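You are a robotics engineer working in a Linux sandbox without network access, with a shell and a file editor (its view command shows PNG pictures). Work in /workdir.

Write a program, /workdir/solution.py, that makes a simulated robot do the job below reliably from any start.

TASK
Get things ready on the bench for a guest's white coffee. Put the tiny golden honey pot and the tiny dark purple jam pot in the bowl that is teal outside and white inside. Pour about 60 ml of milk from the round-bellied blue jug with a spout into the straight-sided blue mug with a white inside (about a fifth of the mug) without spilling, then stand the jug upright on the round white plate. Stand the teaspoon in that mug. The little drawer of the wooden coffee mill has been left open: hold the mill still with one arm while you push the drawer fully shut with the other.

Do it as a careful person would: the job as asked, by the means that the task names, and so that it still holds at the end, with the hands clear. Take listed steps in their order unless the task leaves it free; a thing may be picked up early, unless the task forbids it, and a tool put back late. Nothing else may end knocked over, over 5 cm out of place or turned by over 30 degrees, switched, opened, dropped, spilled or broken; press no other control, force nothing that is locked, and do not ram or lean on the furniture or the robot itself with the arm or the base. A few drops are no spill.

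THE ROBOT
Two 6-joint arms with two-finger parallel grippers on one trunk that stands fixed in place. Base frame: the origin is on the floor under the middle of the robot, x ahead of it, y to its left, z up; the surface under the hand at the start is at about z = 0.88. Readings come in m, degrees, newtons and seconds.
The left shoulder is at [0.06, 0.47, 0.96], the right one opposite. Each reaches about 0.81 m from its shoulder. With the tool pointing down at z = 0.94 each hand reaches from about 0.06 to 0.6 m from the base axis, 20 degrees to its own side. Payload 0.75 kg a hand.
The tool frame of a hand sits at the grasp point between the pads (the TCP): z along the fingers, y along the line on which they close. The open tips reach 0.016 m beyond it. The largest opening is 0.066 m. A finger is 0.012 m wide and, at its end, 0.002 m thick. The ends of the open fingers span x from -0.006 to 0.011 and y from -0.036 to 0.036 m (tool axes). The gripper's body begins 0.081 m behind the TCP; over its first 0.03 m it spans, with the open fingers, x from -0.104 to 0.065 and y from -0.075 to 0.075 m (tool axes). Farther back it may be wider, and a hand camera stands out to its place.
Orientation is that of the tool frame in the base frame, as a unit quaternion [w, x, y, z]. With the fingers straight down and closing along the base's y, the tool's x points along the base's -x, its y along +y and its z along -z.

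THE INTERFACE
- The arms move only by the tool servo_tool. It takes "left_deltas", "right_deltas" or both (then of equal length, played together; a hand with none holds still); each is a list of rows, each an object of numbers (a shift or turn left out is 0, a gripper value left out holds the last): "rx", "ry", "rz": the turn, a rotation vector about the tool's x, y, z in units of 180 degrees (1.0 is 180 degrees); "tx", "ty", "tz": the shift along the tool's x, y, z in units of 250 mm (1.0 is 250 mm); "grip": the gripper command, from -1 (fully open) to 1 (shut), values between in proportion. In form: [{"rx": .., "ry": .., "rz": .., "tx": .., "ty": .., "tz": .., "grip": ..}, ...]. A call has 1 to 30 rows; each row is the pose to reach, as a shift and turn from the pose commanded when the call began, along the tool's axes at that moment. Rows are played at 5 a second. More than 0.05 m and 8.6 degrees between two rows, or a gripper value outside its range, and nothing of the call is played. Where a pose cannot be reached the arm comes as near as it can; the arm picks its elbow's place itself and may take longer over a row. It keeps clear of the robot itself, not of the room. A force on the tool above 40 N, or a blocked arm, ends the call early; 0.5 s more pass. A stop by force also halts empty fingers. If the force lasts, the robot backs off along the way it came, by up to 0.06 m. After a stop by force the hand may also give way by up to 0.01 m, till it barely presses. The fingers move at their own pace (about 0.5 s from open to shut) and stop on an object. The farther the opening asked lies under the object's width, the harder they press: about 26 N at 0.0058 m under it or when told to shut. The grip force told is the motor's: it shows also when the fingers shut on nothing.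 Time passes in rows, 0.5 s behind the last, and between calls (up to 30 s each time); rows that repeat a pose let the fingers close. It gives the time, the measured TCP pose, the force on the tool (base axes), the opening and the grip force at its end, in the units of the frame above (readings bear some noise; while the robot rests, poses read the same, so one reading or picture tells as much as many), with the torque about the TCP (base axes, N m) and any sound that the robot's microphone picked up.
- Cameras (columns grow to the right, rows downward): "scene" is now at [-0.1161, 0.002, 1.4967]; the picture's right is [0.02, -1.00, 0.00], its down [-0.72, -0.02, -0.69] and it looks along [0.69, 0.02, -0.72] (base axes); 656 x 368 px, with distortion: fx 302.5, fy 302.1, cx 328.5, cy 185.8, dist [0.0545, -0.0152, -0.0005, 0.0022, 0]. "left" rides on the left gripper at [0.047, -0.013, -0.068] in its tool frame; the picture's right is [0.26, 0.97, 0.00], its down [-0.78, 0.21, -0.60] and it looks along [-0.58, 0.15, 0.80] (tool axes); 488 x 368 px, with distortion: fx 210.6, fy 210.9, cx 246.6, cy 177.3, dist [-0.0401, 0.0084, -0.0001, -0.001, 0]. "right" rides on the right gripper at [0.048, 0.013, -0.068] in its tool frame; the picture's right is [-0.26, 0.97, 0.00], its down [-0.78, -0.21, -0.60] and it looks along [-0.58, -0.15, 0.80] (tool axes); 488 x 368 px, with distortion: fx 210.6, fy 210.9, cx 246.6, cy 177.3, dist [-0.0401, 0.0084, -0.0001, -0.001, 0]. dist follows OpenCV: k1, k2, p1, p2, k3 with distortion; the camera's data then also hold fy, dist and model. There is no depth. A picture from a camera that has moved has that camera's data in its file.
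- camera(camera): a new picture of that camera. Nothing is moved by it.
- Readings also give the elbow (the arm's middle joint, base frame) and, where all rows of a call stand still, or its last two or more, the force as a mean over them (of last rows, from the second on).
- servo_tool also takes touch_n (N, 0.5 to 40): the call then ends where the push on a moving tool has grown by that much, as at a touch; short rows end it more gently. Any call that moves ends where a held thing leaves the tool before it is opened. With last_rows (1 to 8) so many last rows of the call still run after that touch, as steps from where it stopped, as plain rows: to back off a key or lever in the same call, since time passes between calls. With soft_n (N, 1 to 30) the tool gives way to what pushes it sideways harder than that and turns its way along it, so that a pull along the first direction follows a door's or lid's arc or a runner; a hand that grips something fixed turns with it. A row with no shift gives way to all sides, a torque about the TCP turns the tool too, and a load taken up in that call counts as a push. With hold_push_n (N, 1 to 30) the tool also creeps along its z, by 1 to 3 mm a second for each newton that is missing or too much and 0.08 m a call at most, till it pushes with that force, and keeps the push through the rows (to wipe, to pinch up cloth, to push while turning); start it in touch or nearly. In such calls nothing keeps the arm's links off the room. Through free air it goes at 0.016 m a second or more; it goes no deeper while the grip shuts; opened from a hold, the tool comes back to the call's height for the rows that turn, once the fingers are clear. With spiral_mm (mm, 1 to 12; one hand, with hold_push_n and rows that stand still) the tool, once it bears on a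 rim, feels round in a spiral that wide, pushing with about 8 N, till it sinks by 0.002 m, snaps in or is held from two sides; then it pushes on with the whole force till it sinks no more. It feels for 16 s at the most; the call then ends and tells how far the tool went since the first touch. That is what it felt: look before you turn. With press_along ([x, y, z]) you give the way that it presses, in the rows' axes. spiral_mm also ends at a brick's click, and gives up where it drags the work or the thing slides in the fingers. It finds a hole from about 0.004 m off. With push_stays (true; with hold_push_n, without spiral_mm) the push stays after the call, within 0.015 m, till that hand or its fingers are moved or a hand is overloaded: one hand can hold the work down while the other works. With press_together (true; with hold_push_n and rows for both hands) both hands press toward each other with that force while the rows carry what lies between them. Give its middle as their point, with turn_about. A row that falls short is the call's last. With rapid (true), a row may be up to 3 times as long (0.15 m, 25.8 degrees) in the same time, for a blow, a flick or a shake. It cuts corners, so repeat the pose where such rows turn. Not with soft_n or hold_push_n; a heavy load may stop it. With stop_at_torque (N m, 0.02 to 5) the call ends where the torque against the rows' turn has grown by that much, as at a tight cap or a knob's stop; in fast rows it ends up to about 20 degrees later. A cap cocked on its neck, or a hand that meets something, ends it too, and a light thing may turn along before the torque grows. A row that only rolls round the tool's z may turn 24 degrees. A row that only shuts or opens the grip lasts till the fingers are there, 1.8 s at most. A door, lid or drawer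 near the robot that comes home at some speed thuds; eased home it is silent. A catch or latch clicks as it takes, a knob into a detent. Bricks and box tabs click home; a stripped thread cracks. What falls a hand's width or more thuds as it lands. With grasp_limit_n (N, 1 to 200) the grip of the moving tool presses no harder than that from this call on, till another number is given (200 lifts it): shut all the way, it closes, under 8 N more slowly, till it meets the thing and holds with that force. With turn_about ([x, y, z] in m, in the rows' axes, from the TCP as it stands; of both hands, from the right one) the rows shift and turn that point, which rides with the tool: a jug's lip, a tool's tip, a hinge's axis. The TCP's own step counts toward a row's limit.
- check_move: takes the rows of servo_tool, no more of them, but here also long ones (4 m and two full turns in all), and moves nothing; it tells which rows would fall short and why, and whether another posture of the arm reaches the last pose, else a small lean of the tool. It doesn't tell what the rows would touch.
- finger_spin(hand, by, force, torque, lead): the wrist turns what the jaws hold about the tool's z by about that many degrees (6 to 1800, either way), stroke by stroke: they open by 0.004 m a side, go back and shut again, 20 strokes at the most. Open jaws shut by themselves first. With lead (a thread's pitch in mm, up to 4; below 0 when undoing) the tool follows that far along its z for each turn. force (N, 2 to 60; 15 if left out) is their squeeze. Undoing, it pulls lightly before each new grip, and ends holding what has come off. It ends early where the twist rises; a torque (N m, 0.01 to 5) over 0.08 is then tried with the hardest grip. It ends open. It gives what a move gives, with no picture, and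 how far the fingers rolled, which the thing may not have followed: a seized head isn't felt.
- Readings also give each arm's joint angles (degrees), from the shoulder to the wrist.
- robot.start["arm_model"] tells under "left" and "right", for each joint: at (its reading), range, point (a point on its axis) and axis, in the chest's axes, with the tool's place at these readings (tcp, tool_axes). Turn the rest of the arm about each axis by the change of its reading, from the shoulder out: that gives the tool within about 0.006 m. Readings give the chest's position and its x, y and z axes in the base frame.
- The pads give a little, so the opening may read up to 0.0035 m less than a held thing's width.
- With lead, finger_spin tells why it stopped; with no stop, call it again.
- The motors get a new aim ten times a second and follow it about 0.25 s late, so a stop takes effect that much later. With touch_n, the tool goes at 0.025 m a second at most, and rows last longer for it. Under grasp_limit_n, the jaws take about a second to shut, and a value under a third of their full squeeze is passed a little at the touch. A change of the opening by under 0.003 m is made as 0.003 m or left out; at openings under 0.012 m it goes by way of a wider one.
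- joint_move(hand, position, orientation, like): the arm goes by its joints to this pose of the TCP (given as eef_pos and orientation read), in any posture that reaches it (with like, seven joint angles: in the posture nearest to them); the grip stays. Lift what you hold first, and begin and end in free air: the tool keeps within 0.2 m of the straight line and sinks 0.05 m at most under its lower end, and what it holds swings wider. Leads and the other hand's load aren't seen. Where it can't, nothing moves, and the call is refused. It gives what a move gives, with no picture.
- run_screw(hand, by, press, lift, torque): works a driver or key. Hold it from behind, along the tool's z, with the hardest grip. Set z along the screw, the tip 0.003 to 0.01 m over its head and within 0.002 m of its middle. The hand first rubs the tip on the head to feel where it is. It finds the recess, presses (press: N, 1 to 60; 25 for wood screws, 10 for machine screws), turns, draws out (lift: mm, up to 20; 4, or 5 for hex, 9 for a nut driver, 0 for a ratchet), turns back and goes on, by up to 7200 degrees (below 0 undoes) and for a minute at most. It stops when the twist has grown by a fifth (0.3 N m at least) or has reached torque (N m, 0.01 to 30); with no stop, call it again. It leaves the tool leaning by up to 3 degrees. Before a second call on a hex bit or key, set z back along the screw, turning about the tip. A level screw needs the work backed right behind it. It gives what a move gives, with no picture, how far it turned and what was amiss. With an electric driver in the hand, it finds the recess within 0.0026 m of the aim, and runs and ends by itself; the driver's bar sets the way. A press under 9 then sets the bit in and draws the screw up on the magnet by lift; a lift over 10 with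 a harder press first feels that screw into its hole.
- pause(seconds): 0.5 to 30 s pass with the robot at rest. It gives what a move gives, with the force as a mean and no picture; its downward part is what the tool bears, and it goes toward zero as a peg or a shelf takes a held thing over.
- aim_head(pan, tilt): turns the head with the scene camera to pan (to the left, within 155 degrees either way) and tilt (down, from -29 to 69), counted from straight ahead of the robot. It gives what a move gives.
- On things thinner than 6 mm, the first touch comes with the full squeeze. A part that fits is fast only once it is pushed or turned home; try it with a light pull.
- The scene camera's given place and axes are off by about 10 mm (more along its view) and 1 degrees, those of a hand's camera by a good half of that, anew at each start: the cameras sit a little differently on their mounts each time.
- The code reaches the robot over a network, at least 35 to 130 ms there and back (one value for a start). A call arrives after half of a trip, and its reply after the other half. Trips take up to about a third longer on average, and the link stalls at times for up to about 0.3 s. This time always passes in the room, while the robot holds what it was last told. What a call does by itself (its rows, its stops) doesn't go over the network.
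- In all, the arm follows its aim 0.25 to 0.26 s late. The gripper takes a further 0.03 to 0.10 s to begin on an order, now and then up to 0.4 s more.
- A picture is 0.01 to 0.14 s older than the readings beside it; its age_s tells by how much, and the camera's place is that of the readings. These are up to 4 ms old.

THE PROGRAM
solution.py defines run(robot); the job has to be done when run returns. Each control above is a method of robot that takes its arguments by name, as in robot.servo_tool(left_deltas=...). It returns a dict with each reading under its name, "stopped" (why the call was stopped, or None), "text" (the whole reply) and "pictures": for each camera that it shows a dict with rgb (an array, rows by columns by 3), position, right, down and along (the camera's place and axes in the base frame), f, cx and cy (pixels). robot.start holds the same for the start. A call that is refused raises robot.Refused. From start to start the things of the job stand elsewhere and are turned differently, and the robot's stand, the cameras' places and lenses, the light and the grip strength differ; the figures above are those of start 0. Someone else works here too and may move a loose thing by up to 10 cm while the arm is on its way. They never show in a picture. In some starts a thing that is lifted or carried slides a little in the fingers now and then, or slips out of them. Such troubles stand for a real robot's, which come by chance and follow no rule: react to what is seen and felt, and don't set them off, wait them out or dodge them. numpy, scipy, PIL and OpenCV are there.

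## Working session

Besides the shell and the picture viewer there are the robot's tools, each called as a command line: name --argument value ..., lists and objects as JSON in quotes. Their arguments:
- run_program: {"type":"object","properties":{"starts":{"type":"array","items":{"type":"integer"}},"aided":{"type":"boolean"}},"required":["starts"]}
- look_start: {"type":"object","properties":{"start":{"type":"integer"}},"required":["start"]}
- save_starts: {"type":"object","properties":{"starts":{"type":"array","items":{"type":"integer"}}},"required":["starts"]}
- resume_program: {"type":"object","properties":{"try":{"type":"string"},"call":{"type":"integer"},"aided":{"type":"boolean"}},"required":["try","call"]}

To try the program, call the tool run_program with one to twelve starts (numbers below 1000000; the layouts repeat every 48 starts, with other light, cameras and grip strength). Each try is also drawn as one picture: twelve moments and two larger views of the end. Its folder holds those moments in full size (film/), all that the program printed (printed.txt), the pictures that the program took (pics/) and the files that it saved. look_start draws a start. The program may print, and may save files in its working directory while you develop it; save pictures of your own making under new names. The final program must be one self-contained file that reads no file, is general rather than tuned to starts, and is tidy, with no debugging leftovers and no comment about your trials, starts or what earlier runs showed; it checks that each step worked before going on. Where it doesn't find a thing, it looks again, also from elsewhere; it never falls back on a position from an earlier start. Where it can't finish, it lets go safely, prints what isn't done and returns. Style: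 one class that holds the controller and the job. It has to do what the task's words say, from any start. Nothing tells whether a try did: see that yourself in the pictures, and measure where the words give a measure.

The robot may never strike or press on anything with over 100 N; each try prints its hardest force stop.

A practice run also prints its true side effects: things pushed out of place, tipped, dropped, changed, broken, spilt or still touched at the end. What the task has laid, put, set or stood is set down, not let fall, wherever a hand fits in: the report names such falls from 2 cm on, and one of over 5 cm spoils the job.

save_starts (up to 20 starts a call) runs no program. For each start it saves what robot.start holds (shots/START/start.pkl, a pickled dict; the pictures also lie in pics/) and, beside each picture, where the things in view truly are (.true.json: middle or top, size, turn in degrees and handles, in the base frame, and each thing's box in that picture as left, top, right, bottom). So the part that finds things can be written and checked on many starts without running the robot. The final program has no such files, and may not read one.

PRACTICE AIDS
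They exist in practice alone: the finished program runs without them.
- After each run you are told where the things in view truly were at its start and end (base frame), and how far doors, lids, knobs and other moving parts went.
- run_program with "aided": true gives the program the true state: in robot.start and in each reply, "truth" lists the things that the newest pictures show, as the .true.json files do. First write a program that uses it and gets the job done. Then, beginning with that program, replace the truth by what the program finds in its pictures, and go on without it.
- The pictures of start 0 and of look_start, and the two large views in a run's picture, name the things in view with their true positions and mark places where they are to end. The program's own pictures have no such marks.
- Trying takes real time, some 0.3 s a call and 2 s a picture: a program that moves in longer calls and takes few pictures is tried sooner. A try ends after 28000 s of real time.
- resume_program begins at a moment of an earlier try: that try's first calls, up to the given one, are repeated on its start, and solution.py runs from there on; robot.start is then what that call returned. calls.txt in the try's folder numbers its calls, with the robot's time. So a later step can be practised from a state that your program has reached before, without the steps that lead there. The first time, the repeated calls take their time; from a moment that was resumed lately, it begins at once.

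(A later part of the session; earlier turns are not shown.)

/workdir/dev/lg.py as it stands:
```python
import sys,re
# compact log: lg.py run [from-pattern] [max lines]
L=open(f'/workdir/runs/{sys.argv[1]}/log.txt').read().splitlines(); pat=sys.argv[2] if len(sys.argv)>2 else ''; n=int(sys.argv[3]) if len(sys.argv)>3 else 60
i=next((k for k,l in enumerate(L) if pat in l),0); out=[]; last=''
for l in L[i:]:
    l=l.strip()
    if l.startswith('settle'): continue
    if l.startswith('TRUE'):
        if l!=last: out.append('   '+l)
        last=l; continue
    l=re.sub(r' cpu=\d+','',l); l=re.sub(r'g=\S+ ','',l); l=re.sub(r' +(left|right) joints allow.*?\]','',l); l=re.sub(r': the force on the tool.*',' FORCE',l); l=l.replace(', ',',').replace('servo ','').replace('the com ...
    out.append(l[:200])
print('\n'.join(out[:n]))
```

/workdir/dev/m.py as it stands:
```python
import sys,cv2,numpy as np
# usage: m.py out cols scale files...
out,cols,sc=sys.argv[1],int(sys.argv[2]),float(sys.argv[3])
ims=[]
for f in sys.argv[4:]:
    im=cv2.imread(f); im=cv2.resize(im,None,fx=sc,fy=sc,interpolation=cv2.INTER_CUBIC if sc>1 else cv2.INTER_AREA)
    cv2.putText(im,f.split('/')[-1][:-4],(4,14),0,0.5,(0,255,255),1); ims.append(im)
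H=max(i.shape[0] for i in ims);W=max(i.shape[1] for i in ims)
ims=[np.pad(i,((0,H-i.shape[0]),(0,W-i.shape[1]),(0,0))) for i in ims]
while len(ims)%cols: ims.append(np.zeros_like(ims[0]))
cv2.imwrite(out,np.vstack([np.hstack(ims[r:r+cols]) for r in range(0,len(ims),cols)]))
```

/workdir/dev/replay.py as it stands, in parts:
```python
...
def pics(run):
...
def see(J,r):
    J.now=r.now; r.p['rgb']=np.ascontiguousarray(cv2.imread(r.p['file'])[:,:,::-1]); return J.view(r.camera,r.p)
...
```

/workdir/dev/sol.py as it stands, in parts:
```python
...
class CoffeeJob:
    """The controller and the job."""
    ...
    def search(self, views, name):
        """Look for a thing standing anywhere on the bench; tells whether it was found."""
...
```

```bash
cd /workdir/dev; cat src/f_job.py
```

```text
    # ------------------------------------------------------------------ the pots

    def lettering(self, view, name):
        """The share of dark marks where a pot's lid should be; the bare bowl has none."""
        lid = self.project(view, moved(self.pose(name), ring(0.017, 0.041)))
        inside = (self.paint([Record(pixels=lid)], view.size) >= 0) & ~self.screen(view)
        size = int(0.4 * np.ptp(lid, axis=0).max()) | 1
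        marks = cv2.morphologyEx(2 * np.log(view.shade[..., 2]), cv2.MORPH_BLACKHAT, np.ones((size, size))) > 0.25
        self.debug("check", view, name, marks[inside].sum() / (inside.sum() + 1))
        return marks[inside].sum() / (inside.sum() + 1)

    def put_pot(self, name):
        """Stand a pot in the bowl, to one side of the middle and across from a pot that is there."""
        if self.things[name].holder == "bowl":
            return
        self.glance(name, "bowl")
        heading, lean, roll = grid(np.arange(24) * 15 * DEG, np.array([0, 15, 30]) * DEG, (0, np.pi))
        grip = Record(grasps=fingertips(0, 0.017, heading, lean, roll), costs=0.004 * lean,
                      opening=OPEN, widths=(0.03, 0.047))
        sides, offset = np.arange(8) * 45 * DEG, 0.019
        for other in self.known():
            if self.things[other].holder == "bowl":
                x, y = self.own_pose(other)[:2, 3]
                sides, offset = np.arctan2(-y, -x) + np.zeros(1), np.clip(0.044 - np.hypot(x, y), 0.015, 0.028)
        side, spin = grid(sides, np.arange(12) * 30 * DEG)
        goals = turn("z", side) @ shift(offset, 0, BOWL_FLOOR) @ turn("z", spin)
        hand = self.move(name, grip, Record(holder="bowl", goals=goals, costs=0.0, above=0.08, opening=0.054))
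        if self.lettering(self.look(hand), name) < 0.06:
            self.forget(name)
            raise RuntimeError(f"the {name} is not in the bowl")

    # ------------------------------------------------------------------ the milk

    def pouring(self, azimuth, skew, tilt):
        """The jug's pose with its lip over the mug: its foot swung up toward an azimuth, its spout turned by skew."""
        tilts = np.array([36, 42, 50, 60, 80]) * DEG
        back, above = (np.interp(tilt, tilts, row) * MM for row in ((12, 9, 6, 5, 5), (53, 48, 39, 29, 23)))
        return (shift(*self.pose("mug")[:3, 3]) @ turn("z", azimuth) @ shift(back, 0, MUG_RIM + above)
                @ turn("y", -np.asarray(tilt)) @ turn("z", skew) @ shift(*-JUG_LIP))

    def pour_merits(self, grasps):
        """Ways to pour (azimuth, skew), and the merit of each grasp (rows) for each of them (columns)."""
        ways = grid(np.arange(36) * 10 * DEG, np.arange(-32, 33, 8) * DEG)
        stations = self.pouring(*ways[..., None], np.array([78, 36, 50, 64]) * DEG)
        gaps = self.load_gaps("right", "jug", grasps, stations, 0.006)
        merits = np.min([self.merit("right", stations[:, i] @ grasps[:, None], gaps + 0.003) for i in (0, 1)], 0)
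        return ways.T, np.where(gaps > 0, merits - 0.012 * np.abs(ways[1]), -1)

    def take_jug(self):
        """Take the jug by its handle in the right hand; if need be, first turn it on the bench by its neck."""
        if self.held("right") == "jug" and self.width("right") < 0.02:
            return
        lean, roll = grid(np.array([17, 22, 26]) * DEG, (0, np.pi))
        handle = Record(grasps=fingertips(0.0395, 0.0552 - 0.008 * lean, np.pi, lean, roll), opening=0.03,
                        widths=(0.002, 0.016))
        prospects = self.pour_merits(handle.grasps)[1].max(1) - 0.02 * np.abs(lean - 22 * DEG)
        self.debug("note", "prospects", prospects.round(4))
        if prospects.max() < -0.5:
            raise RuntimeError("the mug is out of reach")

        def merits(stands):
            poses = stands[:, None] @ handle.grasps
            gaps = self.grasp_gaps("right", poses, handle.opening, ("jug", "bench"))
            return np.where(gaps > 0.003, self.merit("right", poses, gaps) + prospects - prospects.max(), -1)

        for _ in range(2):
            if self.things["jug"].holder not in HANDS and merits(self.pose("jug")[None]).max() > -0.003:
                break
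            place = self.bench_place("jug")
            place.costs = place.costs - 2 * merits(place.goals).max(1)
            best = np.argsort(place.costs)[:80]
            place.goals, place.costs = place.goals[best], place.costs[best]
            heading, lean, roll = grid(np.r_[-40:41:20, 140:221:20] * DEG, np.array([5, 20, 35, 45]) * DEG, (0, np.pi))
            neck = Record(grasps=fingertips(0, 0.08, heading, lean, roll) @ shift(z=0.004), opening=OPEN,
                          costs=0.002 * np.abs(np.sin(heading)) + 0.002 * lean, widths=(0.05, 0.064))
            self.look(self.move("jug", neck, place), "jug")
            self.park("left")
        choices = merits(self.pose("jug")[None])[0]
        self.debug("note", "handle grasps", choices.round(4))
        if choices.max() < -0.5:
            raise RuntimeError("the jug's handle is out of reach")
        self.pick("right", "jug", handle.grasps[choices.argmax()], handle)

    def watch_post(self, stations):
        """The merit and pose of the left hand that keeps off the jug's stations and sees past the first into the mug."""
        mug, later = self.pose("mug")[:3, 3], self.tool_for("jug", stations)
        heading, roll, pitch, distance = grid(np.arange(24) * 15 * DEG, np.arange(8) * 45 * DEG,
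                                              np.array([-25, -10, 5]) * DEG, (0.16, 0.2, 0.25, 0.3))
        eyes = (shift(*mug) @ shift(z=MUG_RIM) @ pointing(heading, 30 * DEG, roll) @ shift(z=-distance)
                @ turn("x", pitch))
        poses = eyes @ np.linalg.inv(self.mount["left"])
        gaps = self.clearance("left", poses, OPEN, later=later)
        free = gaps > 0.003
        if not free.any():
            return -1.0, None
        around = heading[free, None] + np.linspace(-50, 50, 7) * DEG
        marks = mug + np.stack(np.broadcast_arrays(np.cos(around), np.sin(around), 0.6), -1) * MUG_RADIUS
        rays = marks[..., None, :] + (eyes[free, None, :3, 3] - marks)[..., None, :] * np.linspace(0.3, 1, 9)[:, None]
        jug = self.things["jug"].balls
        centres, radii = self.arm_balls("right", self.solve("right", later[0]), 0.006)
        centres, radii = np.r_[centres, moved(stations[0], jug[:, :3])], np.r_[radii, jug[:, 3]]
        clear = (np.linalg.norm(rays[..., None, :] - centres, axis=-1) - radii).min((-1, -2)) > 0.004
        x, y, z = (np.linalg.inv(eyes[free]) @ stations[0] @ shift(z=0.06))[:, :3, 3].T
        jug_aside = ramp(np.hypot(0.5 * x, y + 0.35 * z) / z, 0.35, 0.7)
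        merits = (self.merit("left", poses[free], gaps[free] / 2) - 0.04 * distance[free] - 0.006 * jug_aside
                  - 0.03 * ramp(clear.mean(1), 0.9, 0))
        return merits.max(), poses[free][merits.argmax()]

    def plan_pour(self):
        """The way to pour with the jug as it is held, and the left hand's post for watching."""
        ways, merits = self.pour_merits(np.linalg.inv(self.own_pose("jug"))[None])
        plans = []
        for i in np.argsort(-merits[0])[:16]:
            if merits[0, i] > -0.5:
                merit, post = self.watch_post(self.pouring(*ways[i], np.array([36, 56, 76]) * DEG))
                plans.append((merits[0, i] + merit, ways[i], post))
        merit, way, post = max(plans, key=lambda plan: plan[0], default=(-1, None, None))
        if merit < -0.5:
            raise RuntimeError("there is no room to pour")
        self.debug("note", "pour plan", round(merit, 4), way / DEG, post[:3, 3].round(3))
        return way, post

    def mug_wall(self, view, heights, span):
        """The log colours of the mug's far inner wall, by height (rows) and way round, and where they are in sight."""
        mug = self.pose("mug")
        eye = moved(np.linalg.inv(mug), view.pose[None, :3, 3])[0]
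        around = np.arctan2(-eye[1], -eye[0]) + np.arange(-span, span + DEG, 2.5 * DEG)
        wall = np.stack(np.broadcast_arrays(MUG_RADIUS * np.cos(around), MUG_RADIUS * np.sin(around), heights[:, None]), -1)
        mouth = wall + (eye - wall) * (MUG_RIM - wall[..., 2:]) / (eye[2] - wall[..., 2:])
        pixels = self.project(view, moved(mug, wall.reshape(-1, 3))).reshape(wall.shape[:2] + (2,))
        clear = np.hypot(mouth[..., 0], mouth[..., 1]) < MUG_RADIUS - 0.001
        clear &= self.sample(np.float32(~self.misleading(view, "mug")), pixels) > 0.9
        return 2 * np.log(self.sample(view.shade, pixels) + 1e-3), clear

    def milk_in_mug(self, view, least, most):
        """Millilitres in the mug, between two bounds, by the line that the milk draws on the wall; None without one."""
        heights = np.arange(5, 45, 0.5) * MM
        colours, clear = self.mug_wall(view, heights, 60 * DEG)
        clear = clear[:-4] & clear[4:]
        steps = np.abs(cv2.blur((colours[:-4] - colours[4:]).mean(-1) * clear, (7, 1)))
        strength = (np.minimum(steps, 0.2) * clear).sum(1) / (clear.sum(1) + 8)
        volumes = (heights[2:-2] - MUG_FLOOR) * np.pi * MUG_RADIUS ** 2 * 1e6
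        self.debug("milk", view, heights[strength.argmax() + 2], strength, clear)
        strength[(volumes < least) | (volumes > most)] = 0
        return volumes[strength.argmax()] if strength.max() > 0.05 else None

    def tip_jug(self, way, tilt, pace):
        tilts = np.linspace(tilt_of(self.pose("jug")), tilt, 40)[1:]
        self.follow("right", self.tool_for("jug", self.pouring(*way, tilts)), pace)

    def pour_portion(self, way, tilt):
        """Tip the jug so far, let the milk run, tip it back and measure what the mug holds."""
        try:
            self.tip_jug(way, tilt, 0.4)
            self.now = self.robot.pause(seconds=2.5)
            self.check_load("right")
            self.look("right")
            reached = tilt_of(self.pose("jug"))
        finally:
            self.tip_jug(way, REST_TILT, 0.6)
        self.now = self.robot.pause(seconds=1)
        before, degrees = self.poured.ml, max(reached - self.poured.tilt, 0) / DEG
        ml = self.milk_in_mug(self.look("left", "mug", 0.5, loads=False), before - 5, before + 7 * degrees + 20)
        if ml is None:
            ml = before + 4.5 * degrees * (before > 5)
        self.poured = Record(ml=max(ml, before), tilt=max(reached, self.poured.tilt))
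        self.debug("note", "portion", round(tilt / DEG, 1), round(reached / DEG, 1), round(ml))

    def pour_milk(self):
        """Pour in portions, each tipped a little farther, while the left hand's camera sees the milk rise."""
        self.glance("jug", "mug")
        self.park("left")
        self.take_jug()
        way, post = self.plan_pour()
        self.travel("right", self.tool_for("jug", self.pouring(*way, REST_TILT)))
        self.look("right")
        self.travel("left", post)
        self.look("left", "mug", 8.0)
        self.settle("right", self.tool_for("jug", self.pouring(*way, REST_TILT)), 0.003)
        tilts = np.arange(50, 92) * DEG
        for _ in range(9):
            gaps = self.clearance("right", self.tool_for("jug", self.pouring(*way, tilts)), 0.006, self.load("right"))
            limit = tilts[np.cumsum(gaps < -0.004) == 0].max(initial=0)
            if self.poured.ml > MILK_ML - 5 or self.poured.tilt > limit - 1.5 * DEG:
                break
            step = np.clip((MILK_ML + 1 - self.poured.ml) / 5.6, 1.2, 9) * DEG
            self.pour_portion(way, min(self.poured.tilt + step, limit))
        self.park("left")
        if self.poured.ml < MILK_ML - 10:
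            raise RuntimeError(f"the mug holds only {self.poured.ml:.0f} ml")
        print(f"The mug holds about {self.poured.ml:.0f} ml of milk.")

    def put_jug(self):
        """Stand the jug on the plate."""
        if self.things["jug"].holder == "plate":
            return
        self.glance("jug", "plate")
        self.take_jug()
        x, y, heading = grid((-0.015, 0, 0.015), (-0.015, 0, 0.015), np.arange(24) * 15 * DEG)
        self.set_down("jug", Record(holder="plate", goals=shift(x, y, PLATE_FLOOR) @ turn("z", heading),
                                    costs=0.15 * np.hypot(x, y), above=0.05, opening=0.03))
        self.loosen("jug", (4, 4, 0), 3)
        view = self.register(self.view("right"), ["plate", "jug"])
        self.debug("note", "jug on plate", (self.own_pose("jug")[:3, 3] / MM).round(), round(tilt_of(self.pose("jug")) / DEG))
        if "jug" in view.gone or tilt_of(self.pose("jug")) > 15 * DEG:
            self.forget("jug")
            raise RuntimeError("the jug does not stand on the plate")

    # ------------------------------------------------------------------ the spoon

    def streak_in_mug(self, view):
        """How much darker than the white wall beside it something narrow in the mug is."""
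        colours, clear = self.mug_wall(view, np.arange(30, 84) * MM, 90 * DEG)
        marks = cv2.morphologyEx(np.where(clear, colours[..., 2], np.float32(-9)), cv2.MORPH_BLACKHAT, np.ones((1, 19)))
        self.debug("check", view, "spoon", np.sort((marks * clear).max(1))[-4])
        return np.sort((marks * clear).max(1))[-4]

    def put_spoon(self):
        """Take the spoon near the end of its handle and stand it in the mug, bowl down."""
        if self.things["spoon"].holder == "mug":
            return
        self.glance("spoon", "mug")
        along, lean, roll = grid((-0.09, -0.08), np.array([0, 15, 30, 40, 50]) * DEG, (0, np.pi))
        grip = Record(grasps=fingertips(along, 0.0005 + 0.005 * np.sin(lean), 0.0, lean, roll),
                      costs=0.001 * roll + 0.1 * (along + 0.09), opening=0.026, widths=(0.0012, 0.013))
        side, lean, spin = grid(np.arange(12) * 30 * DEG, np.array([10, 22]) * DEG, np.arange(8) * 45 * DEG)
        goals = (turn("z", side) @ shift(-0.025 * lean, 0, MUG_FLOOR + 0.003) @ turn("y", np.pi / 2 + lean)
                 @ turn("x", spin) @ shift(*-SPOON_TIP))
        costs = -0.01 * lean
        if "mill" in self.known():
            ends = moved(self.pose("mug") @ goals, SPOON_END[None])[:, 0]
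            costs = costs - 0.06 * self.distance(ends, ["mill"], clutter=False).clip(0, 0.25)
        hand = self.move("spoon", grip, Record(holder="mug", goals=goals, costs=costs, above=0.1, opening=0.03))
        if self.streak_in_mug(self.look(hand)) < 0.25:
            self.park(hand)
            if self.streak_in_mug(self.register(self.view("scene"))) < 0.17:
                self.forget("spoon")
                raise RuntimeError("the spoon is not in the mug")

    # ------------------------------------------------------------------ the mill

    @staticmethod
    def pushing(gap, along, heading, lean, roll, steeper):
        """Fingertips on the drawer's front while it is open by a gap; the wider it is open, the steeper they stand."""
        return shift(y=-DRAWER_FRONT - gap) @ fingertips(along, 0.061, heading, lean - steeper * ramp(gap, 0, 0.08), roll)

    def before_push(self, push):
        return shift(z=0.02) @ self.pushing(self.drawer_gap() + 0.02, *push)

    def drawer_pushes(self):
        """Ways for shut fingers to bear on the drawer's front and pass over its handle, and their costs."""
        pushes = grid((-0.029, 0, 0.029), np.r_[15:166:15] * DEG, np.r_[40:81:10] * DEG, np.arange(8) * 45 * DEG,
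                      (0, 25 * DEG))
        along, heading, lean, roll, steeper = pushes
        balls = np.r_[FINGER_BALLS[1:], FINGER_BALLS[1:] * (1, -1, 1, 1)]
        poses = self.pose("mill") @ self.pushing(self.drawer_gap(), along, heading, lean, roll, 0)
        gaps = (self.distance(moved(poses, balls[:, :3]), ["drawer"], clutter=False) - balls[:, 3]).min(1)
        costs = (0.1 * np.abs(along) - 0.008 * np.sin(heading) * np.sin(lean - steeper / 2)
                 + 0.014 * ramp(gaps, 0.008, 0))
        return pushes[:, gaps > 0], costs[gaps > 0]

    @staticmethod
    def mill_holds():
        """Pinches of the hopper's rim and of the lid's corners: the grasps, where to check their room, and costs."""
        side, slant, heading, lean, roll = grid(np.arange(24) * 15 * DEG, np.array([5, 17, 29]) * DEG,
                                                (np.pi / 2, -np.pi / 2), np.r_[0:61:15] * DEG, (0, np.pi))
        rims = (turn("z", side) @ shift(HOPPER_RADIUS, 0, HOPPER_RIM) @ turn("y", slant)
                @ fingertips(0, -0.013, heading, lean, roll))
        costs = 0.01 * np.abs(slant - 17 * DEG) + 0.002 * lean
        side, heading, lean, roll = grid(np.r_[45:360:90] * DEG, np.r_[-45:46:15] * DEG, np.r_[60:91:10] * DEG,
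                                         (np.pi / 2, -np.pi / 2))
        corners = turn("z", side) @ fingertips(MILL_CORNER, MILL_LID, np.pi + heading, lean, roll)
        return (np.r_[rims, corners], np.r_[rims, corners @ shift(z=-0.016)],
                np.r_[costs, 0.012 + 0.003 * np.abs(heading) - 0.004 * lean])

    def plan_mill(self, opening):
        """Which hand holds the mill and how, and which pushes the drawer and how."""
        holds, checks, hold_costs = self.mill_holds()
        pushes, push_costs = self.drawer_pushes()
        mill, plans = self.pose("mill"), []
        stations = mill @ ([self.pushing(gap, *pushes) for gap in np.linspace(0.009, self.drawer_gap() + 0.01, 4)]
                           + [self.before_push(pushes)])
        for holder, pusher in (HANDS, HANDS[::-1]):
            home = mill @ self.pushing(-0.008, *pushes)
            reached = np.flatnonzero(~np.isnan(self.solve(pusher, home)[:, 0]))
            gaps = self.clearance(pusher, stations[:, reached], 0.0, near=("drawer",)).min(0)
            merits = np.where(gaps > 0, self.merit(pusher, home[reached], gaps) - push_costs[reached], -1)
            hold_gaps = self.grasp_gaps(holder, mill @ checks, opening, ())
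            free = np.flatnonzero(hold_gaps > 0)
            for i in np.argsort(-merits)[:40:3]:
                if merits[i] > -0.5 and len(free):
                    poses = mill @ holds[free]
                    gaps = self.clearance(holder, poses, opening, near=("mill",), later=stations[:, reached[i]])
                    gaps = np.minimum(gaps, 2 * hold_gaps[free])
                    totals = np.where(gaps > 0, merits[i] + self.merit(holder, poses, gaps) - hold_costs[free], -1)
                    plans.append((totals.max(), holder, holds[free[totals.argmax()]], pusher, pushes[:, reached[i]]))
        plan = max(plans, key=lambda plan: plan[0], default=(-1,))
        if plan[0] < -0.5:
            raise RuntimeError("there is no room for both hands at the mill")
        self.debug("note", "mill plan", round(plan[0], 4), plan[1], plan[2][:3, 2:].T.round(3).tolist(), plan[4][0], (plan[4][1:] / DEG).round())
        return plan[1:]

    def track_mill(self, hand):
        self.loosen("mill", (2, 2, 0), (0, 0, 2))
        self.look(hand)
        return self.pose("mill")

    def push_home(self, holder, pusher, push):
        """Ease the drawer in, step by step, till it holds the fingers back or the mill begins to give way."""
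        self.opening[pusher] = 0.0
        gap = self.drawer_gap() + 0.008
        self.travel(pusher, self.pose("mill") @ self.before_push(push), 0.004)
        self.reach(pusher, self.track_mill(pusher) @ self.pushing(gap, *push), 0.002)
        self.settle(pusher, self.track_mill(pusher) @ self.pushing(gap, *push), 0.002)
        mill = self.track_mill(holder)
        for goal in np.array([45, 28, 19, 12, 6, 3, 0, -2.5, -5, -8]) * MM:
            if goal < gap:
                self.follow(pusher, mill @ self.pushing(np.linspace(gap, goal, 8)[1:], *push),
                            0.15 if goal > 0.02 else 0.05, free=goal > 0.015)
                gap = goal
                self.set_drawer(max(gap, 0))
                front = self.track_mill(holder) @ shift(y=-DRAWER_FRONT)
                given = (np.linalg.inv(mill) @ front)[1, 3] + DRAWER_FRONT
                ahead = -(np.linalg.inv(front) @ self.tool(pusher) @ shift(*TIP))[1, 3]
                self.debug("note", "pushed", round(goal, 4), "given", round(given, 4), "ahead", round(ahead, 4), "z", round((self.tool(pusher) @ shift(*TIP))[2, 3] - BENCH, 4))
                if given > 0.004 or (ahead < 0.005 and (given > 0.0015 or ahead - goal > 0.006)):
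                    break
        self.set_drawer(0)
        self.slide(pusher, shift(z=0.007) @ mill @ self.pushing(gap + 0.005, *push), 0.1, free=False)
        self.slide(pusher, shift(z=0.014) @ mill @ self.pushing(max(gap, 0) + 0.018, *push), 0.3, free=False)

    def shut_drawer(self):
        """Hold the mill by its hopper or its lid and push the drawer home with the other hand's fingertips."""
        self.survey("mill")
        pinch = Record(opening=0.034, widths=(0.0005, 0.02))
        holder, hold, pusher, push = self.plan_mill(pinch.opening)
        self.clasp(holder, "mill", hold, pinch)
        self.track_mill(holder)
        self.push_home(holder, pusher, push)
        self.debug("shot", pusher, "mill")
        self.grip(holder, pinch.opening)
        self.withdraw(holder)
        self.survey("mill")
        self.debug("note", "drawer gap", round(self.drawer_gap(), 4))
        if self.drawer_gap() > 0.018:
            raise RuntimeError("the drawer is still open")

    # ------------------------------------------------------------------ the whole job

    def recover(self):
        """After a mishap: forget what has slipped out, and draw empty hands back from what they touch."""
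        for hand in HANDS:
            name = self.held(hand)
            if name and self.width(hand) < self.least_width[hand]:
                self.forget(name)
            if not self.held(hand) and self.clearance(hand, self.tool(hand)[None], self.width(hand))[0] < 0.015:
                self.grip(hand, max(self.opening[hand], min(self.width(hand) + 0.02, OPEN)))
                self.withdraw(hand)

    def put_aside(self):
        """Stand whatever the hands hold on the bench."""
        for name in filter(None, map(self.held, HANDS)):
            self.set_down(name, self.bench_place(name))

    def attempt(self, action, tries):
        """Do a step, with new tries after mishaps; tells whether it got done."""
        for count in range(tries):
            try:
                if count:
                    self.recover()
                action()
                return True
            except (RuntimeError, self.robot.Refused) as trouble:
                print(f"At {self.now['time']:.0f} s: {trouble}.")
                self.debug("note", "TROUBLE", trouble)
        return False

    def begin(self):
        for hand in HANDS:
            self.view(hand, self.robot.start["pictures"][hand])
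        for hand in HANDS:
            self.place_joints(hand, self.solve(hand, self.lookout(hand)))

    def finish(self):
        for hand in sorted(HANDS, key=lambda hand: self.tool(hand)[0, 3]):
            self.park(hand)

    def run(self):
        steps = {"put the honey pot in the bowl": lambda: self.put_pot("honey"),
                 "put the jam pot in the bowl": lambda: self.put_pot("jam"),
                 "pour the milk": self.pour_milk,
                 "stand the jug on the plate": self.put_jug,
                 "stand the teaspoon in the mug": self.put_spoon,
                 "shut the mill's drawer": self.shut_drawer}
        self.attempt(self.begin, 2)
        undone = []
        for description, step in steps.items():
            self.debug("note", "STEP", description)
            if not self.attempt(step, 5):
                undone.append(description)
                self.attempt(self.recover, 1)
                self.attempt(self.put_aside, 3)
        self.attempt(self.finish, 3)
        print("Not done: " + "; ".join(undone) + "." if undone else "All done.")


def run(robot):
    CoffeeJob(robot).run()
```

```bash
cd /workdir; ls runs | tail -10; ls runs/016_start85 | head -20; python3 dev/lg.py 016_start85 "spoon" 60 | cut -c1-220; cat dev/dbg.py | head -120
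```

```text
015_start3
015_start47
016_start103
016_start106
016_start66
016_start71
016_start85
016_start90
016_start95
016_start99
calls.txt
clutter.png
film
film.png
log.txt
ov_001_left.jpg
ov_002_right.jpg
ov_003_scene.jpg
ov_004_scene.jpg
ov_005_left.jpg
ov_006_right.jpg
ov_007_scene.jpg
ov_008_left.jpg
ov_009_right.jpg
ov_010_scene.jpg
ov_011_left.jpg
ov_012_right.jpg
ov_013_scene.jpg
ov_014_left.jpg
ov_015_right.jpg
[10] t=4.5 scene honey:1.00 jam:0.95 spoon:0.85
[11] t=4.5 left bowl:0.89 drawer:0.93 honey:1.00 jam:1.00 jug:0.93 mill:0.84 mug:0.86 plate:0.84
[12] t=4.5 right drawer:0.87 honey:1.00 jam:1.00 jug:0.91 mill:0.78 mug:0.87 plate:0.91 spoon:0.82
[13] t=4.5 scene drawer:0.92 mill:0.86
[14] t=4.5 left drawer:0.79 mill:0.84
[15] t=4.5 right drawer:0.87 mill:0.80
places plate=[ 413. -254.]/0 bowl=[329. 405.]/-0 mu-92.]/3 ju 60.]/137 mill=[637. 129.]/-109 drawer=[581. 149.]/-109 honey=[461. 142.]/-0 jam=[466. 233.]/-0 spoon=[ 321. -142.]/-89
t=4.5 choose honey left 0.0193 [ 0.  0. -1.] [0.87 0.5  0.  ]
#7 l n=14 t=13.9 p=[0.4562,0.1352,0.9793] w=0.066 F=[-16.6,14.3,-5.4] q=[39,34,56,3,90,-111]
[16] t=13.9 left drawer:0.79 honey:0.98 jug:0.83 mill:1.00 spoon:0.55
#9 l n=2 t=15.0 p=[0.4577,0.1349,0.9449] w=0.066 F=[1.4,-1.1,4.6] q=[39,34,61,3,83,-110]
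[17] t=15.0 left honey:0.92 jug:0.88 spoon:0.58
#11 l n=2 t=16.1 p=[0.4583,0.1382,0.9148] w=0.066 F=[1.7,-1.9,5.8] q=[39,35,66,3,78,-110]
#12 l n=1 t=16.8 p=[0.4576,0.1384,0.9125] w=0.066 F=[5.6,-2.9,4.6] q=[39,35,67,3,78,-110]
#13 l n=1 t=17.6 p=[0.4574,0.1355,0.9149] w=0.066 F=[-11.7,10.1,-3.3] q=[39,35,66,2,78,-110]
#14 l n=1 t=18.4 p=[0.4536,0.1387,0.91] w=0.066 F=[3.1,-3.7,0.2] q=[39,35,67,3,78,-110]
[18] t=18.4 left honey:0.93 jug:0.82
#16 l n=1 t=19.3 p=[0.4566,0.1375,0.917] w=0.066 F=[1.5,-1.0,-5.2] q=[39,34,67,3,77,-111]
#17 l n=1 t=20.8 p=[0.4587,0.1371,0.9194] w=0.0378 F=[9.9,-8.5,-0.1] q=[39,34,67,3,77,-110]
t=20.8 gripped honey 0.0378 30.6
#18 l n=3 t=21.9 p=[0.4589,0.1368,0.9476] w=0.0378 F=[0.1,-1.1,-8.9] q=[39,34,62,3,82,-110]
[19] t=21.9 left honey:0.86 jug:0.95
#20 l n=13 t=25.3 p=[0.3332,0.3779,1.0099] w=0.0378 F=[11.7,-4.1,2.9] q=[16,-14,114,4,78,-74]
[20] t=25.3 left bowl:1.00 honey:0.56 jug:0.98 mug:0.78
#22 l n=1 t=26.2 p=[0.3301,0.3798,1.0069] w=0.0378 F=[11.6,-4.1,2.6] q=[15,-14,116,4,77,-74]
#23 l n=6 t=28.0 p=[0.3307,0.3795,0.9426] w=0.0378 F=[0.8,0.2,6.2] q=[15,-11,125,5,63,-75]
#24 l n=1 t=28.9 p=[0.3304,0.3803,0.9378] w=0.0378 F=[0.5,1.4,5.9] q=[16,-10,126,4,62,-75]
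[21] t=28.9 left bowl:1.00 jug:0.83
#26 l n=3 t=30.2 p=[0.331,0.3796,0.9249] w=0.0378 F=[-0.6,2.7,10.2] q=[16,-8,127,4,60,-74]
t=30.2 set down honey [  0.8 -18.9   8.4] [-0. -0.  1.]
#27 l n=1 t=31.1 p=[0.3307,0.3799,0.9228] w=0.0538 F=[0.6,1.4,6.3] q=[16,-8,127,4,60,-74]
#28 l n=6 t=32.9 p=[0.3301,0.3806,0.9938] w=0.0538 F=[2.2,-1.9,-8.7] q=[15,-14,118,4,74,-74]
[22] t=32.9 left bowl:0.99 jug:0.97 mug:0.76
CHECK [22] honey 0.227
t=32.9 STEP put the jam pot in the bowl
[23] t=32.9 scene bowl:0.73 drawer:0.83 jam:0.95 jug:0.92 mill:0.91 mug:0.89 plate:0.87 spoon:0.80
t=32.9 choose jam left 0.018 [ 0.  0. -1.] [-0.  1.  0.]
#31 l n=7 t=35.1 p=[0.4653,0.223,0.9758] w=0.0658 F=[-14.8,9.0,-5.7] q=[30,23,74,3,82,-60]
[24] t=35.1 left drawer:0.62 jam:0.79 mill:0.94 mug:0.73
#33 l n=2 t=36.2 p=[0.4635,0.2241,0.947] w=0.0658 F=[1.8,-0.6,5.1] q=[30,24,78,3,77,-60]
#34 l n=1 t=37.0 p=[0.4639,0.2238,0.944] w=0.0658 F=[1.9,-0.1,4.6] q=[30,24,79,3,76,-60]
[25] t=37.0 left drawer:0.87 jam:0.80 mill:0.98 mug:0.82
#36 l n=2 t=38.0 p=[0.4634,0.2245,0.9164] w=0.0658 F=[2.8,-0.7,5.1] q=[30,25,82,3,72,-59]
[26] t=38.0 left jam:0.83 mug:0.91
#38 l n=1 t=39.6 p=[0.4639,0.2246,0.9156] w=0.0378 F=[5.5,-2.3,11.0] q=[30,25,82,3,71,-59]
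t=39.6 gripped jam 0.0378 30.7
#39 l n=3 t=40.8 p=[0.4631,0.2248,0.9466] w=0.0378 F=[1.2,0.5,-8.5] q=[30,24,79,3,77,-59]
[27] t=40.8 left jam:0.83
#41 l n=11 t=43.6 p=[0.332,0.4202,1.0009] w=0.0378 F=[10.4,-2.8,3.1] q=[8,-16,118,3,75,-78]
[28] t=43.6 left bowl:0.99 jug:0.83 mug:0.81
#43 l n=6 t=45.5 p=[0.3289,0.4219,0.9324] w=0.0378 F=[-0.2,1.7,5.0] q=[8,-12,128,3,61,-79]
[29] t=45.5 left bowl:0.98 jug:0.65 GONE jam
#45 l n=1 t=46.4 p=[0.3308,0.4199,0.9325] w=0.0378 F=[-9.6,2.8,-2.7] q=[9,-11,128,3,61,-79]
#46 l n=3 t=47.6 p=[0.3323,0.4183,0.9237] w=0.0378 F=[-1.1,-5.0,15.4] q=[9,-11,129,4,59,-79]
t=47.6 set down jam [ 1.5 22.5 11.7] [-0.01  0.01  1.  ]
#47 l n=1 t=48.5 p=[0.3311,0.4199,0.9198] w=0.0538 F=[1.3,-0.6,6.4] q=[8,-10,129,3,59,-78]
#48 l n=6 t=50.3 p=[0.3295,0.4204,0.9903] w=0.0538 F=[2.3,0.8,-8.2] q=[8,-16,120,3,73,-78]
[30] t=50.3 left bowl:0.96 jug:0.96 mug:0.82
CHECK [30] jam 0.283
t=50.3 STEP pour the milk


import time, pickle
np.set_printoptions(suppress=True, linewidth=200)
VERBOSE = {"register", "note", "places", "settle", "clutter", "milk", "shot", "check"}
REC = []
LOG = [None]
def say(*a):
    if LOG[0] is None: print(*a)
    else: print(*a, file=LOG[0], flush=True)
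SAVE = [True, 0]
def _overlay(self, view):
    im = cv2.resize(np.ascontiguousarray(view.lens["rgb"][:, :, ::-1]), None, fx=2, fy=2, interpolation=cv2.INTER_CUBIC)
    hulls = self.scenery(view, self.known())
    if view.camera in HANDS: hulls += self.finger_hulls(view, 1) + self.finger_hulls(view, -1)
    idx, pts, px, n = self.outline(view, hulls, self.screen(view, False))
    for i, p in zip(idx, px):
        im[int(p[1] * 2 + .5):int(p[1] * 2 + 2), int(p[0] * 2 + .5):int(p[0] * 2 + 2)] = (0, 255, 0) if hulls[i].name in view.seen or hulls[i].name == "fingers" else (0, 0, 255)
    return im
def _debug(self, kind, *a):
    if kind not in VERBOSE: return
    if kind == "register":
        view = a[0]; SAVE[1] += 1
        say(f"  [{SAVE[1]}] t={self.now['time']} cpu={time.process_time():.0f} {view.camera}", " ".join(f"{k}:{v:.2f}" for k, v in view.seen.items()), "GONE" if view.gone else "", *view.gone)
        if SAVE[0]: cv2.imwrite(f"ov_{SAVE[1]:03d}_{view.camera}.jpg", _overlay(self, view))
    elif kind == "note": say(f" t={self.now['time']}", *a)
    elif kind == "milk":
        view, level, strength, clear = a
        say(f"  MILK [{SAVE[1]}] level {level/MM:.1f} ml {(level-MUG_FLOOR)*np.pi*MUG_RADIUS**2*1e6:.0f} strength {strength.max():.3f} lowest {6+clear.any(1).argmax()/2} clear {clear[34].mean():.2f} tilt {np.arccos(self.pose('jug')[2,2])/DEG:.1f}")
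        REC.append(("milk", view.lens, view.pose, {n: self.pose(n) for n in self.known()}, self.misleading(view, "mug"))); pickle.dump(REC, open("rec.pkl", "wb"))
    elif kind == "shot":
        view = self.view(a[0]); view.seen = {}; SAVE[1] += 1; cv2.imwrite(f"ov_{SAVE[1]:03d}_shot_{a[1]}.jpg", _overlay(self, view))
        REC.append((a[1], view.lens, view.pose, {n: self.pose(n) for n in self.known()}, self.screen(view))); pickle.dump(REC, open("rec.pkl", "wb"))
    elif kind == "check":
        say(f"  CHECK [{SAVE[1]}] {a[1]} {a[2]:.3f}"); view = a[0]
        REC.append((a[1], view.lens, view.pose, {n: self.pose(n) for n in self.known()}, self.screen(view))); pickle.dump(REC, open("rec.pkl", "wb"))
    elif kind == "places": say("  places", *[f"{n}={(self.pose(n)[:2,3]*1e3).round()}/{heading_of(self.pose(n))/DEG:.0f}" for n in self.known()])
    elif kind == "clutter":
        if SAVE[0]: cv2.imwrite("clutter.png", np.uint8(np.clip(self.clutter.gap * 3000, 0, 255))[::-1, ::-1])
    else: say("   ", kind, *[x.camera if isinstance(x, Record) else x for x in a])
CoffeeJob.debug = _debug

class Spy:
    def __init__(s, robot): s.rb = robot; s.start = robot.start; s.Refused = robot.Refused; s.n = 0; s.watch = None; s.rec = []
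    def __getattr__(s, name):
        def call(**k):
            r = getattr(s.rb, name)(**k); s.n += 1; s.rec.append((name, k, r if name != "camera" else dict(r, pictures={c: {a: b for a, b in p.items() if a != "rgb"} for c, p in r["pictures"].items()})))
            if name != "camera":
                h = k.get("hand") or ("left" if "left_deltas" in k else "right")
                odd = [l for l in r["text"].splitlines() if not l.startswith(("time", "left_", "right_", "chest", "head pan")) and "joints allow" not in l and "truth" not in l]
                say(f"      #{s.n} {name[:5]} {h[0]} n={len(k.get(h + '_deltas', []))} t={r['time']} p={r[h + '_eef_pos']} w={r[h + '_width']} g={r[h + '_gripper_force']} F={r[h + '_ft_force']} q={np.delete(r[h + '_joint angles'], 2).round().astype(int).tolist()}", r["stopped"] or "", *odd)
            if name != "camera" and "truth" in s.start and s.watch:
                T = s.rb.camera(camera="scene").get("truth", [])
                say("        TRUE", *[f"{t['name'][-6:]} {t.get('centre')} y{t.get('yaw')} t{t.get('tilt')}" if "now" not in t else f"{t['name'][-6:]} {t['now']}" for t in T if s.watch in t["name"]])
            return r
        return call

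def run(robot):
    LOG[0] = open("log.txt", "w")
    CoffeeJob(Spy(robot)).run()
```

```bash
cd /workdir; grep -n "STEP stand the teaspoon" -A45 runs/016_start85/log.txt | grep -v "^[0-9]*-      #" | cut -c1-200; cd dev; python3 m.py /tmp/a.png 2 0.75 ../runs/016_start85/ov_056*.jpg ../runs/016_start85/ov_057*.jpg ../runs/016_start90/ov_048*.jpg ../runs/016_start106/ov_060*.jpg
```

```text
204: t=144.6 STEP stand the teaspoon in the mug
205-  [55] t=144.6 cpu=12 scene bowl:0.77 drawer:0.85 mill:0.90 mug:0.94 plate:1.00 spoon:0.83 
206- t=144.6 choose spoon left 0.0438 [ 0.5   0.   -0.87] [-0.87  0.   -0.5 ]
208-    settle left [-0.6 -0.7  1.8] [[-0.3, -0.2, -0.1, 0.4, 0.2, -0.2], [-0.1, -0.3, 0.4, 0.4, 0.1, 0.3]]
209-  [56] t=148.1 cpu=12 left plate:0.66 
214-    settle left [-1.  -0.8  0.7] [[-0.3, 0.2, 0.3, 0.3, -0.1, 0.5], [-0.2, -0.3, 0.2, 0.3, -0.4, -0.5]]
215-  [57] t=151.5 cpu=12 left  
220-    settle left [ 0.3 -1.5  0.7] [[-0.3, 0.1, -0.2, -0.1, -0.4, 0.3], [-0.0, -0.3, 0.1, -0.1, 0.1, -0.5]]
221-  [58] t=155.0 cpu=12 left  GONE spoon
222- t=155.0 TROUBLE the spoon is not where it was
226-    settle left [-2.3  3.1 -0.5] [[0.2, 0.1, -0.2, -0.1, 0.1, 0.2], [-0.0, -0.7, 0.4, 0.0, 0.1, -0.5]]
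229-    settle right [-2.4 -1.5  2.4] [[0.1, 0.1, 0.2, -0.3, 0.1, -0.2], [0.0, -0.5, 0.2, 0.3, -0.3, -0.1]]
231-  [59] t=166.0 cpu=12 scene bowl:0.79 drawer:0.92 mill:0.90 mug:0.95 plate:0.89 
232-  [60] t=166.0 cpu=12 scene  
233-  [61] t=166.0 cpu=12 left bowl:0.91 drawer:0.79 mill:0.95 mug:0.87 
234-  [62] t=166.0 cpu=12 right drawer:0.86 mill:0.75 mug:0.85 plate:0.93 
235-  [63] t=166.0 cpu=13 scene spoon:0.83 
236-  [64] t=166.0 cpu=14 left bowl:0.91 drawer:0.77 mill:0.95 mug:0.88 
237-  [65] t=166.0 cpu=14 right drawer:0.86 mill:0.75 mug:0.85 plate:0.93 spoon:0.44 
238-  [66] t=166.0 cpu=14 scene drawer:0.92 mill:0.89 
239-  [67] t=166.0 cpu=14 left drawer:0.86 mill:0.95 
240-  [68] t=166.0 cpu=14 right drawer:0.86 mill:0.75 
241-  places plate=[ 412. -255.]/0 bowl=[329. 406.]/-0 mug=[388. -92.]/3 jug=[ 416. -258.]/136 mill=[637. 129.]/-109 drawer=[581. 149.]/-109 honey=[330. 387.]/60 jam=[330. 428.]/2 spoon=[ 321. -142.]/
242- t=166.0 choose spoon left 0.0443 [ 0.5   0.   -0.87] [-0.87  0.   -0.5 ]
244-    settle left [ 3.  -0.9  3.3] [[0.2, 0.2, -0.2, -0.1, 0.1, 0.1], [0.1, -0.7, -0.3, 0.3, 0.3, -0.5]]
245-  [69] t=171.6 cpu=15 left mug:0.67 plate:0.88 spoon:0.78 
```

View /tmp/a.png

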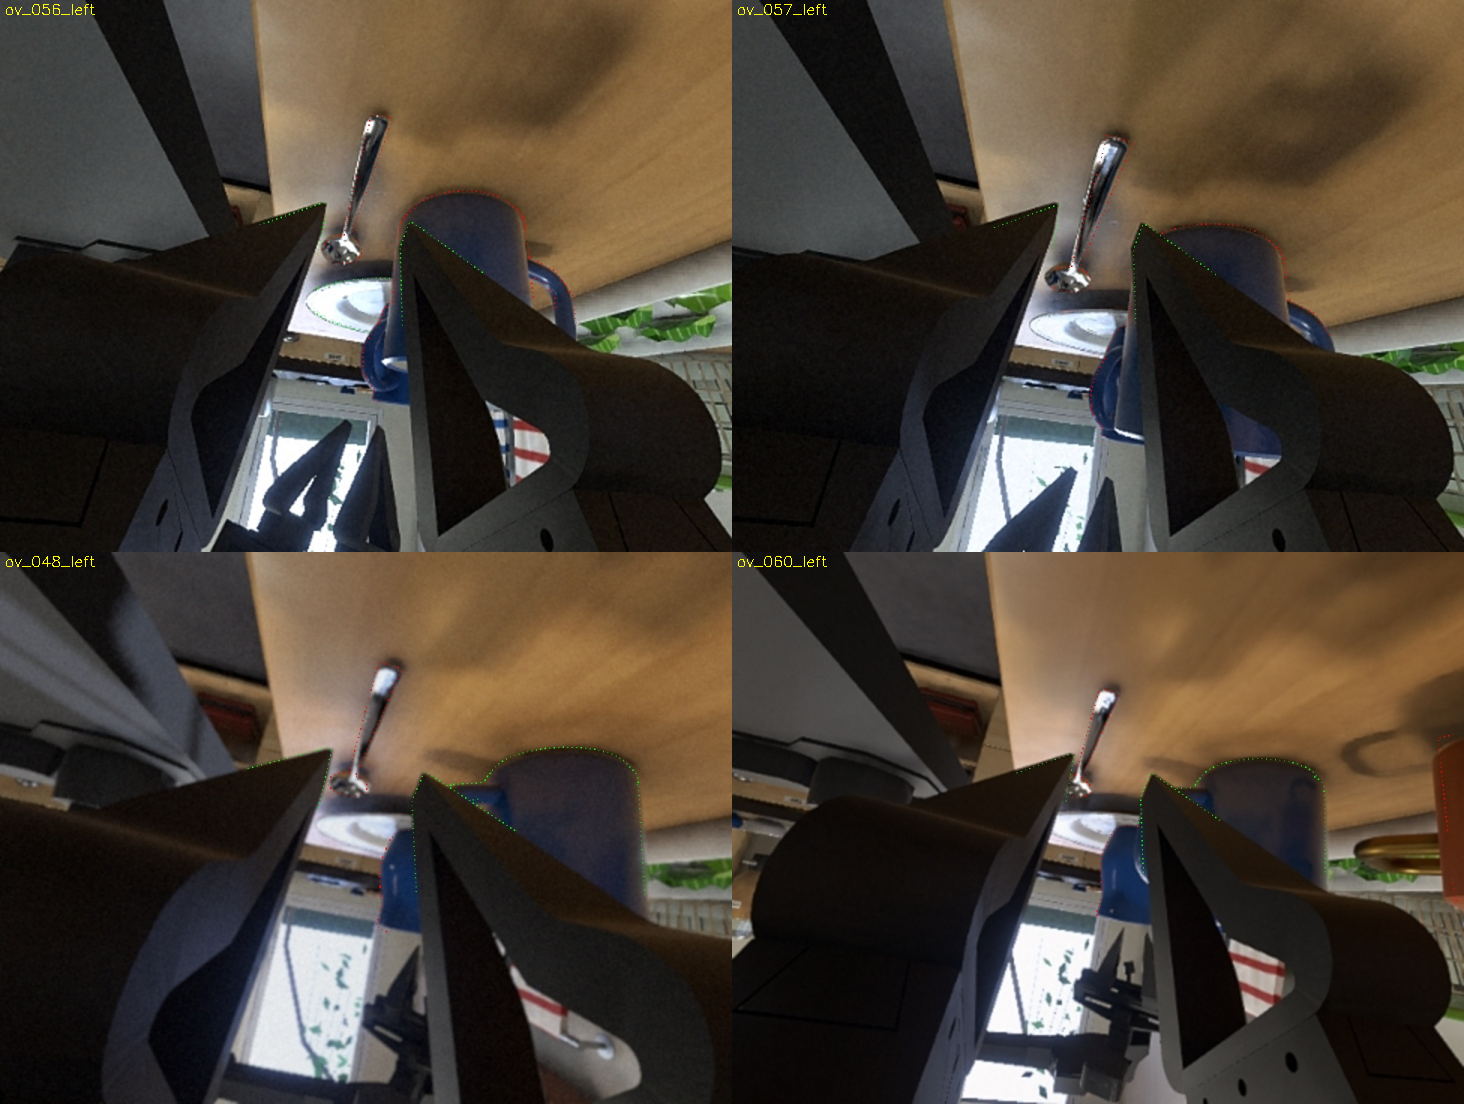

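```bash
cd /workdir/dev; cat replay.py; cat t_s.py | head -60; ls ../runs/016_start85/pics | head -5; ls ../runs/016_start85/pics | wc -l; ls ../runs
```

```text
# rebuild readings for the pictures of a run from the pictures' json and log.txt
from t_find import *
import re,glob,os
def pics(run):
    d=f'/workdir/runs/{run}'; i=int(run.split('start')[1]); S=load(i) if os.path.exists(f'/workdir/shots/{i}') else load(0)
    J=CoffeeJob(Record(start=S)); mount={}
    def given(p):
        g=np.eye(4); g[:3]=np.array([p[k] for k in('right','down','along','position')]).T; g[:3,:3]=Rotation.from_matrix(g[:3,:3]).as_matrix(); return g
    for h in HANDS: mount[h]=np.linalg.inv(J.read_tool(h,J.joints(h)))@given(S['pictures'][h])
    L={}
    for l in open(d+'/log.txt'):
        m=re.match(r'\s+#(\d+) (\w+) (\w) n=\d+ t=(\S+) p=.* w=(\S+) g=.* q=(\[.*?\])',l)
        if m and m[2] in('servo','joint'): L[int(m[1])]=({'l':'left','r':'right'}[m[3]],float(m[4]),float(m[5]),eval(m[6]))
    now=dict(S); out=[]
    for f in sorted(glob.glob(d+'/pics/*.json')):
        k,c=os.path.basename(f)[:-5].split('_'); k=int(k)
        if k==0: continue
        out.append((k,c,f))
    # map pictures to calls by order
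    calls=[l.split() for l in open(d+'/calls.txt')]; res=[]; it=iter(out)
    for n,t,_,name in [c[:4] for c in calls]:
        n=int(n)
        if n in L:
            h,t,w,q=L[n]; now=dict(now); now['time']=t; now[h+'_width']=w; now[h+'_joint angles']=np.insert(q,2,0).astype(float).tolist()
        if name=='camera':
            k,c,f=next(it); p=json.load(open(f)); p['file']=f[:-4]+'png'
            if c in HANDS:
                import sol; lo,hi=sol.JOINT_LOW.copy(),sol.JOINT_HIGH.copy(); sol.JOINT_LOW[:]=-9; sol.JOINT_HIGH[:]=9
                q=J.solve(c,given(p)@np.linalg.inv(mount[c])); sol.JOINT_LOW[:]=lo; sol.JOINT_HIGH[:]=hi
                now=dict(now); now[c+'_joint angles']=np.insert(q*SENSE[c]/DEG,2,0).tolist()
            res.append(Record(n=n,t=float(t),camera=c,p=p,now=now))
    return S,res
def see(J,r):
    J.now=r.now; r.p['rgb']=np.ascontiguousarray(cv2.imread(r.p['file'])[:,:,::-1]); return J.view(r.camera,r.p)
def fresh(S):
    J=CoffeeJob(Record(start=S)); [J.view(h,S['pictures'][h]) for h in HANDS]; return J
from rec import *
ims=[]
for run in sys.argv[1:]:
    for tag,v,poses in views(run):
        if tag in('honey','jam','jug','spoon'):
            c=J.project(v,(poses[tag]@shift(z=.03 if tag!='spoon' else 0,x=-.07*(tag=='spoon')))[None,:3,3])[0]; S=300; s=1.3
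            im=cv2.warpAffine(v.lens['rgb'][:,:,::-1],np.c_[np.eye(2)*s,S/2-c*s],(S,S),flags=cv2.INTER_CUBIC)
            for h in J.hulls(v,tag,poses[tag]):
                if h.colour!='any' and tag!='jug': cv2.polylines(im,[np.int32((h.pixels-c)*s+S/2)],True,(0,255,0),1)
            cv2.putText(im,f'{run[9:]}:{tag}',(2,12),0,.45,(0,255,255)); ims.append(im)
sheet(ims,4)
000_left.json
000_left.png
000_right.json
000_right.png
000_scene.json
190
004_start0
005_start0
006_start13
006_start37
007_start18
007_start2
007_start26
007_start30
007_start37
007_start38
007_start42
007_start47
007_start54
007_start55
007_start58
007_start7
008_start13
008_start17
009_start13
009_start17
009_start19
009_start32
010_start1
010_start13
010_start19
010_start35
011_start1
011_start13
011_start19
011_start35
012_start1
012_start13
012_start18
012_start35
013_start0
013_start23
013_start29
013_start37
014_start0
014_start23
014_start42
014_start47
015_start0
015_start16
015_start3
015_start47
016_start103
016_start106
016_start66
016_start71
016_start85
016_start90
016_start95
016_start99
```

```bash
cd /workdir/dev; cat > t_sp.py <<'E'
from replay import *
ims=[]
for run,ts in (('016_start85',(148.1,155.0)),('016_start90',None),('016_start106',None)):
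    S,res=pics(run); J=CoffeeJob(Record(start=S)); J.uncalibrated=set()
    log=open(f'/workdir/runs/{run}/log.txt').read()
    t0=float(re.search(r't=(\S+) STEP stand the teaspoon',log)[1])
    for r in res[:3]: see(J,r)
    n=0
    for r in res:
        if r.t>t0+.5 and r.camera=='left' and n<2:
            n+=1
            v=see(J,r); print(run,r.t,r.p['file'])
            ims+=[v.lens['rgb'][:,:,::-1],cv2.cvtColor(np.uint8(v.maps['steel']*255),cv2.COLOR_GRAY2BGR)]
im=np.vstack([np.hstack(ims[i:i+4]) for i in range(0,len(ims),4)]); cv2.imwrite('/tmp/a.png',cv2.resize(im,None,fx=.75,fy=.75))
E
OMP_NUM_THREADS=1 python3 t_sp.py
```

```text
016_start85 148.1 /workdir/runs/016_start85/pics/148_left.png
016_start85 151.6 /workdir/runs/016_start85/pics/153_left.png
016_start90 151.8 /workdir/runs/016_start90/pics/134_left.png
016_start90 160.6 /workdir/runs/016_start90/pics/141_left.png
016_start106 174.8 /workdir/runs/016_start106/pics/158_left.png
016_start106 180.8 /workdir/runs/016_start106/pics/166_left.png
```

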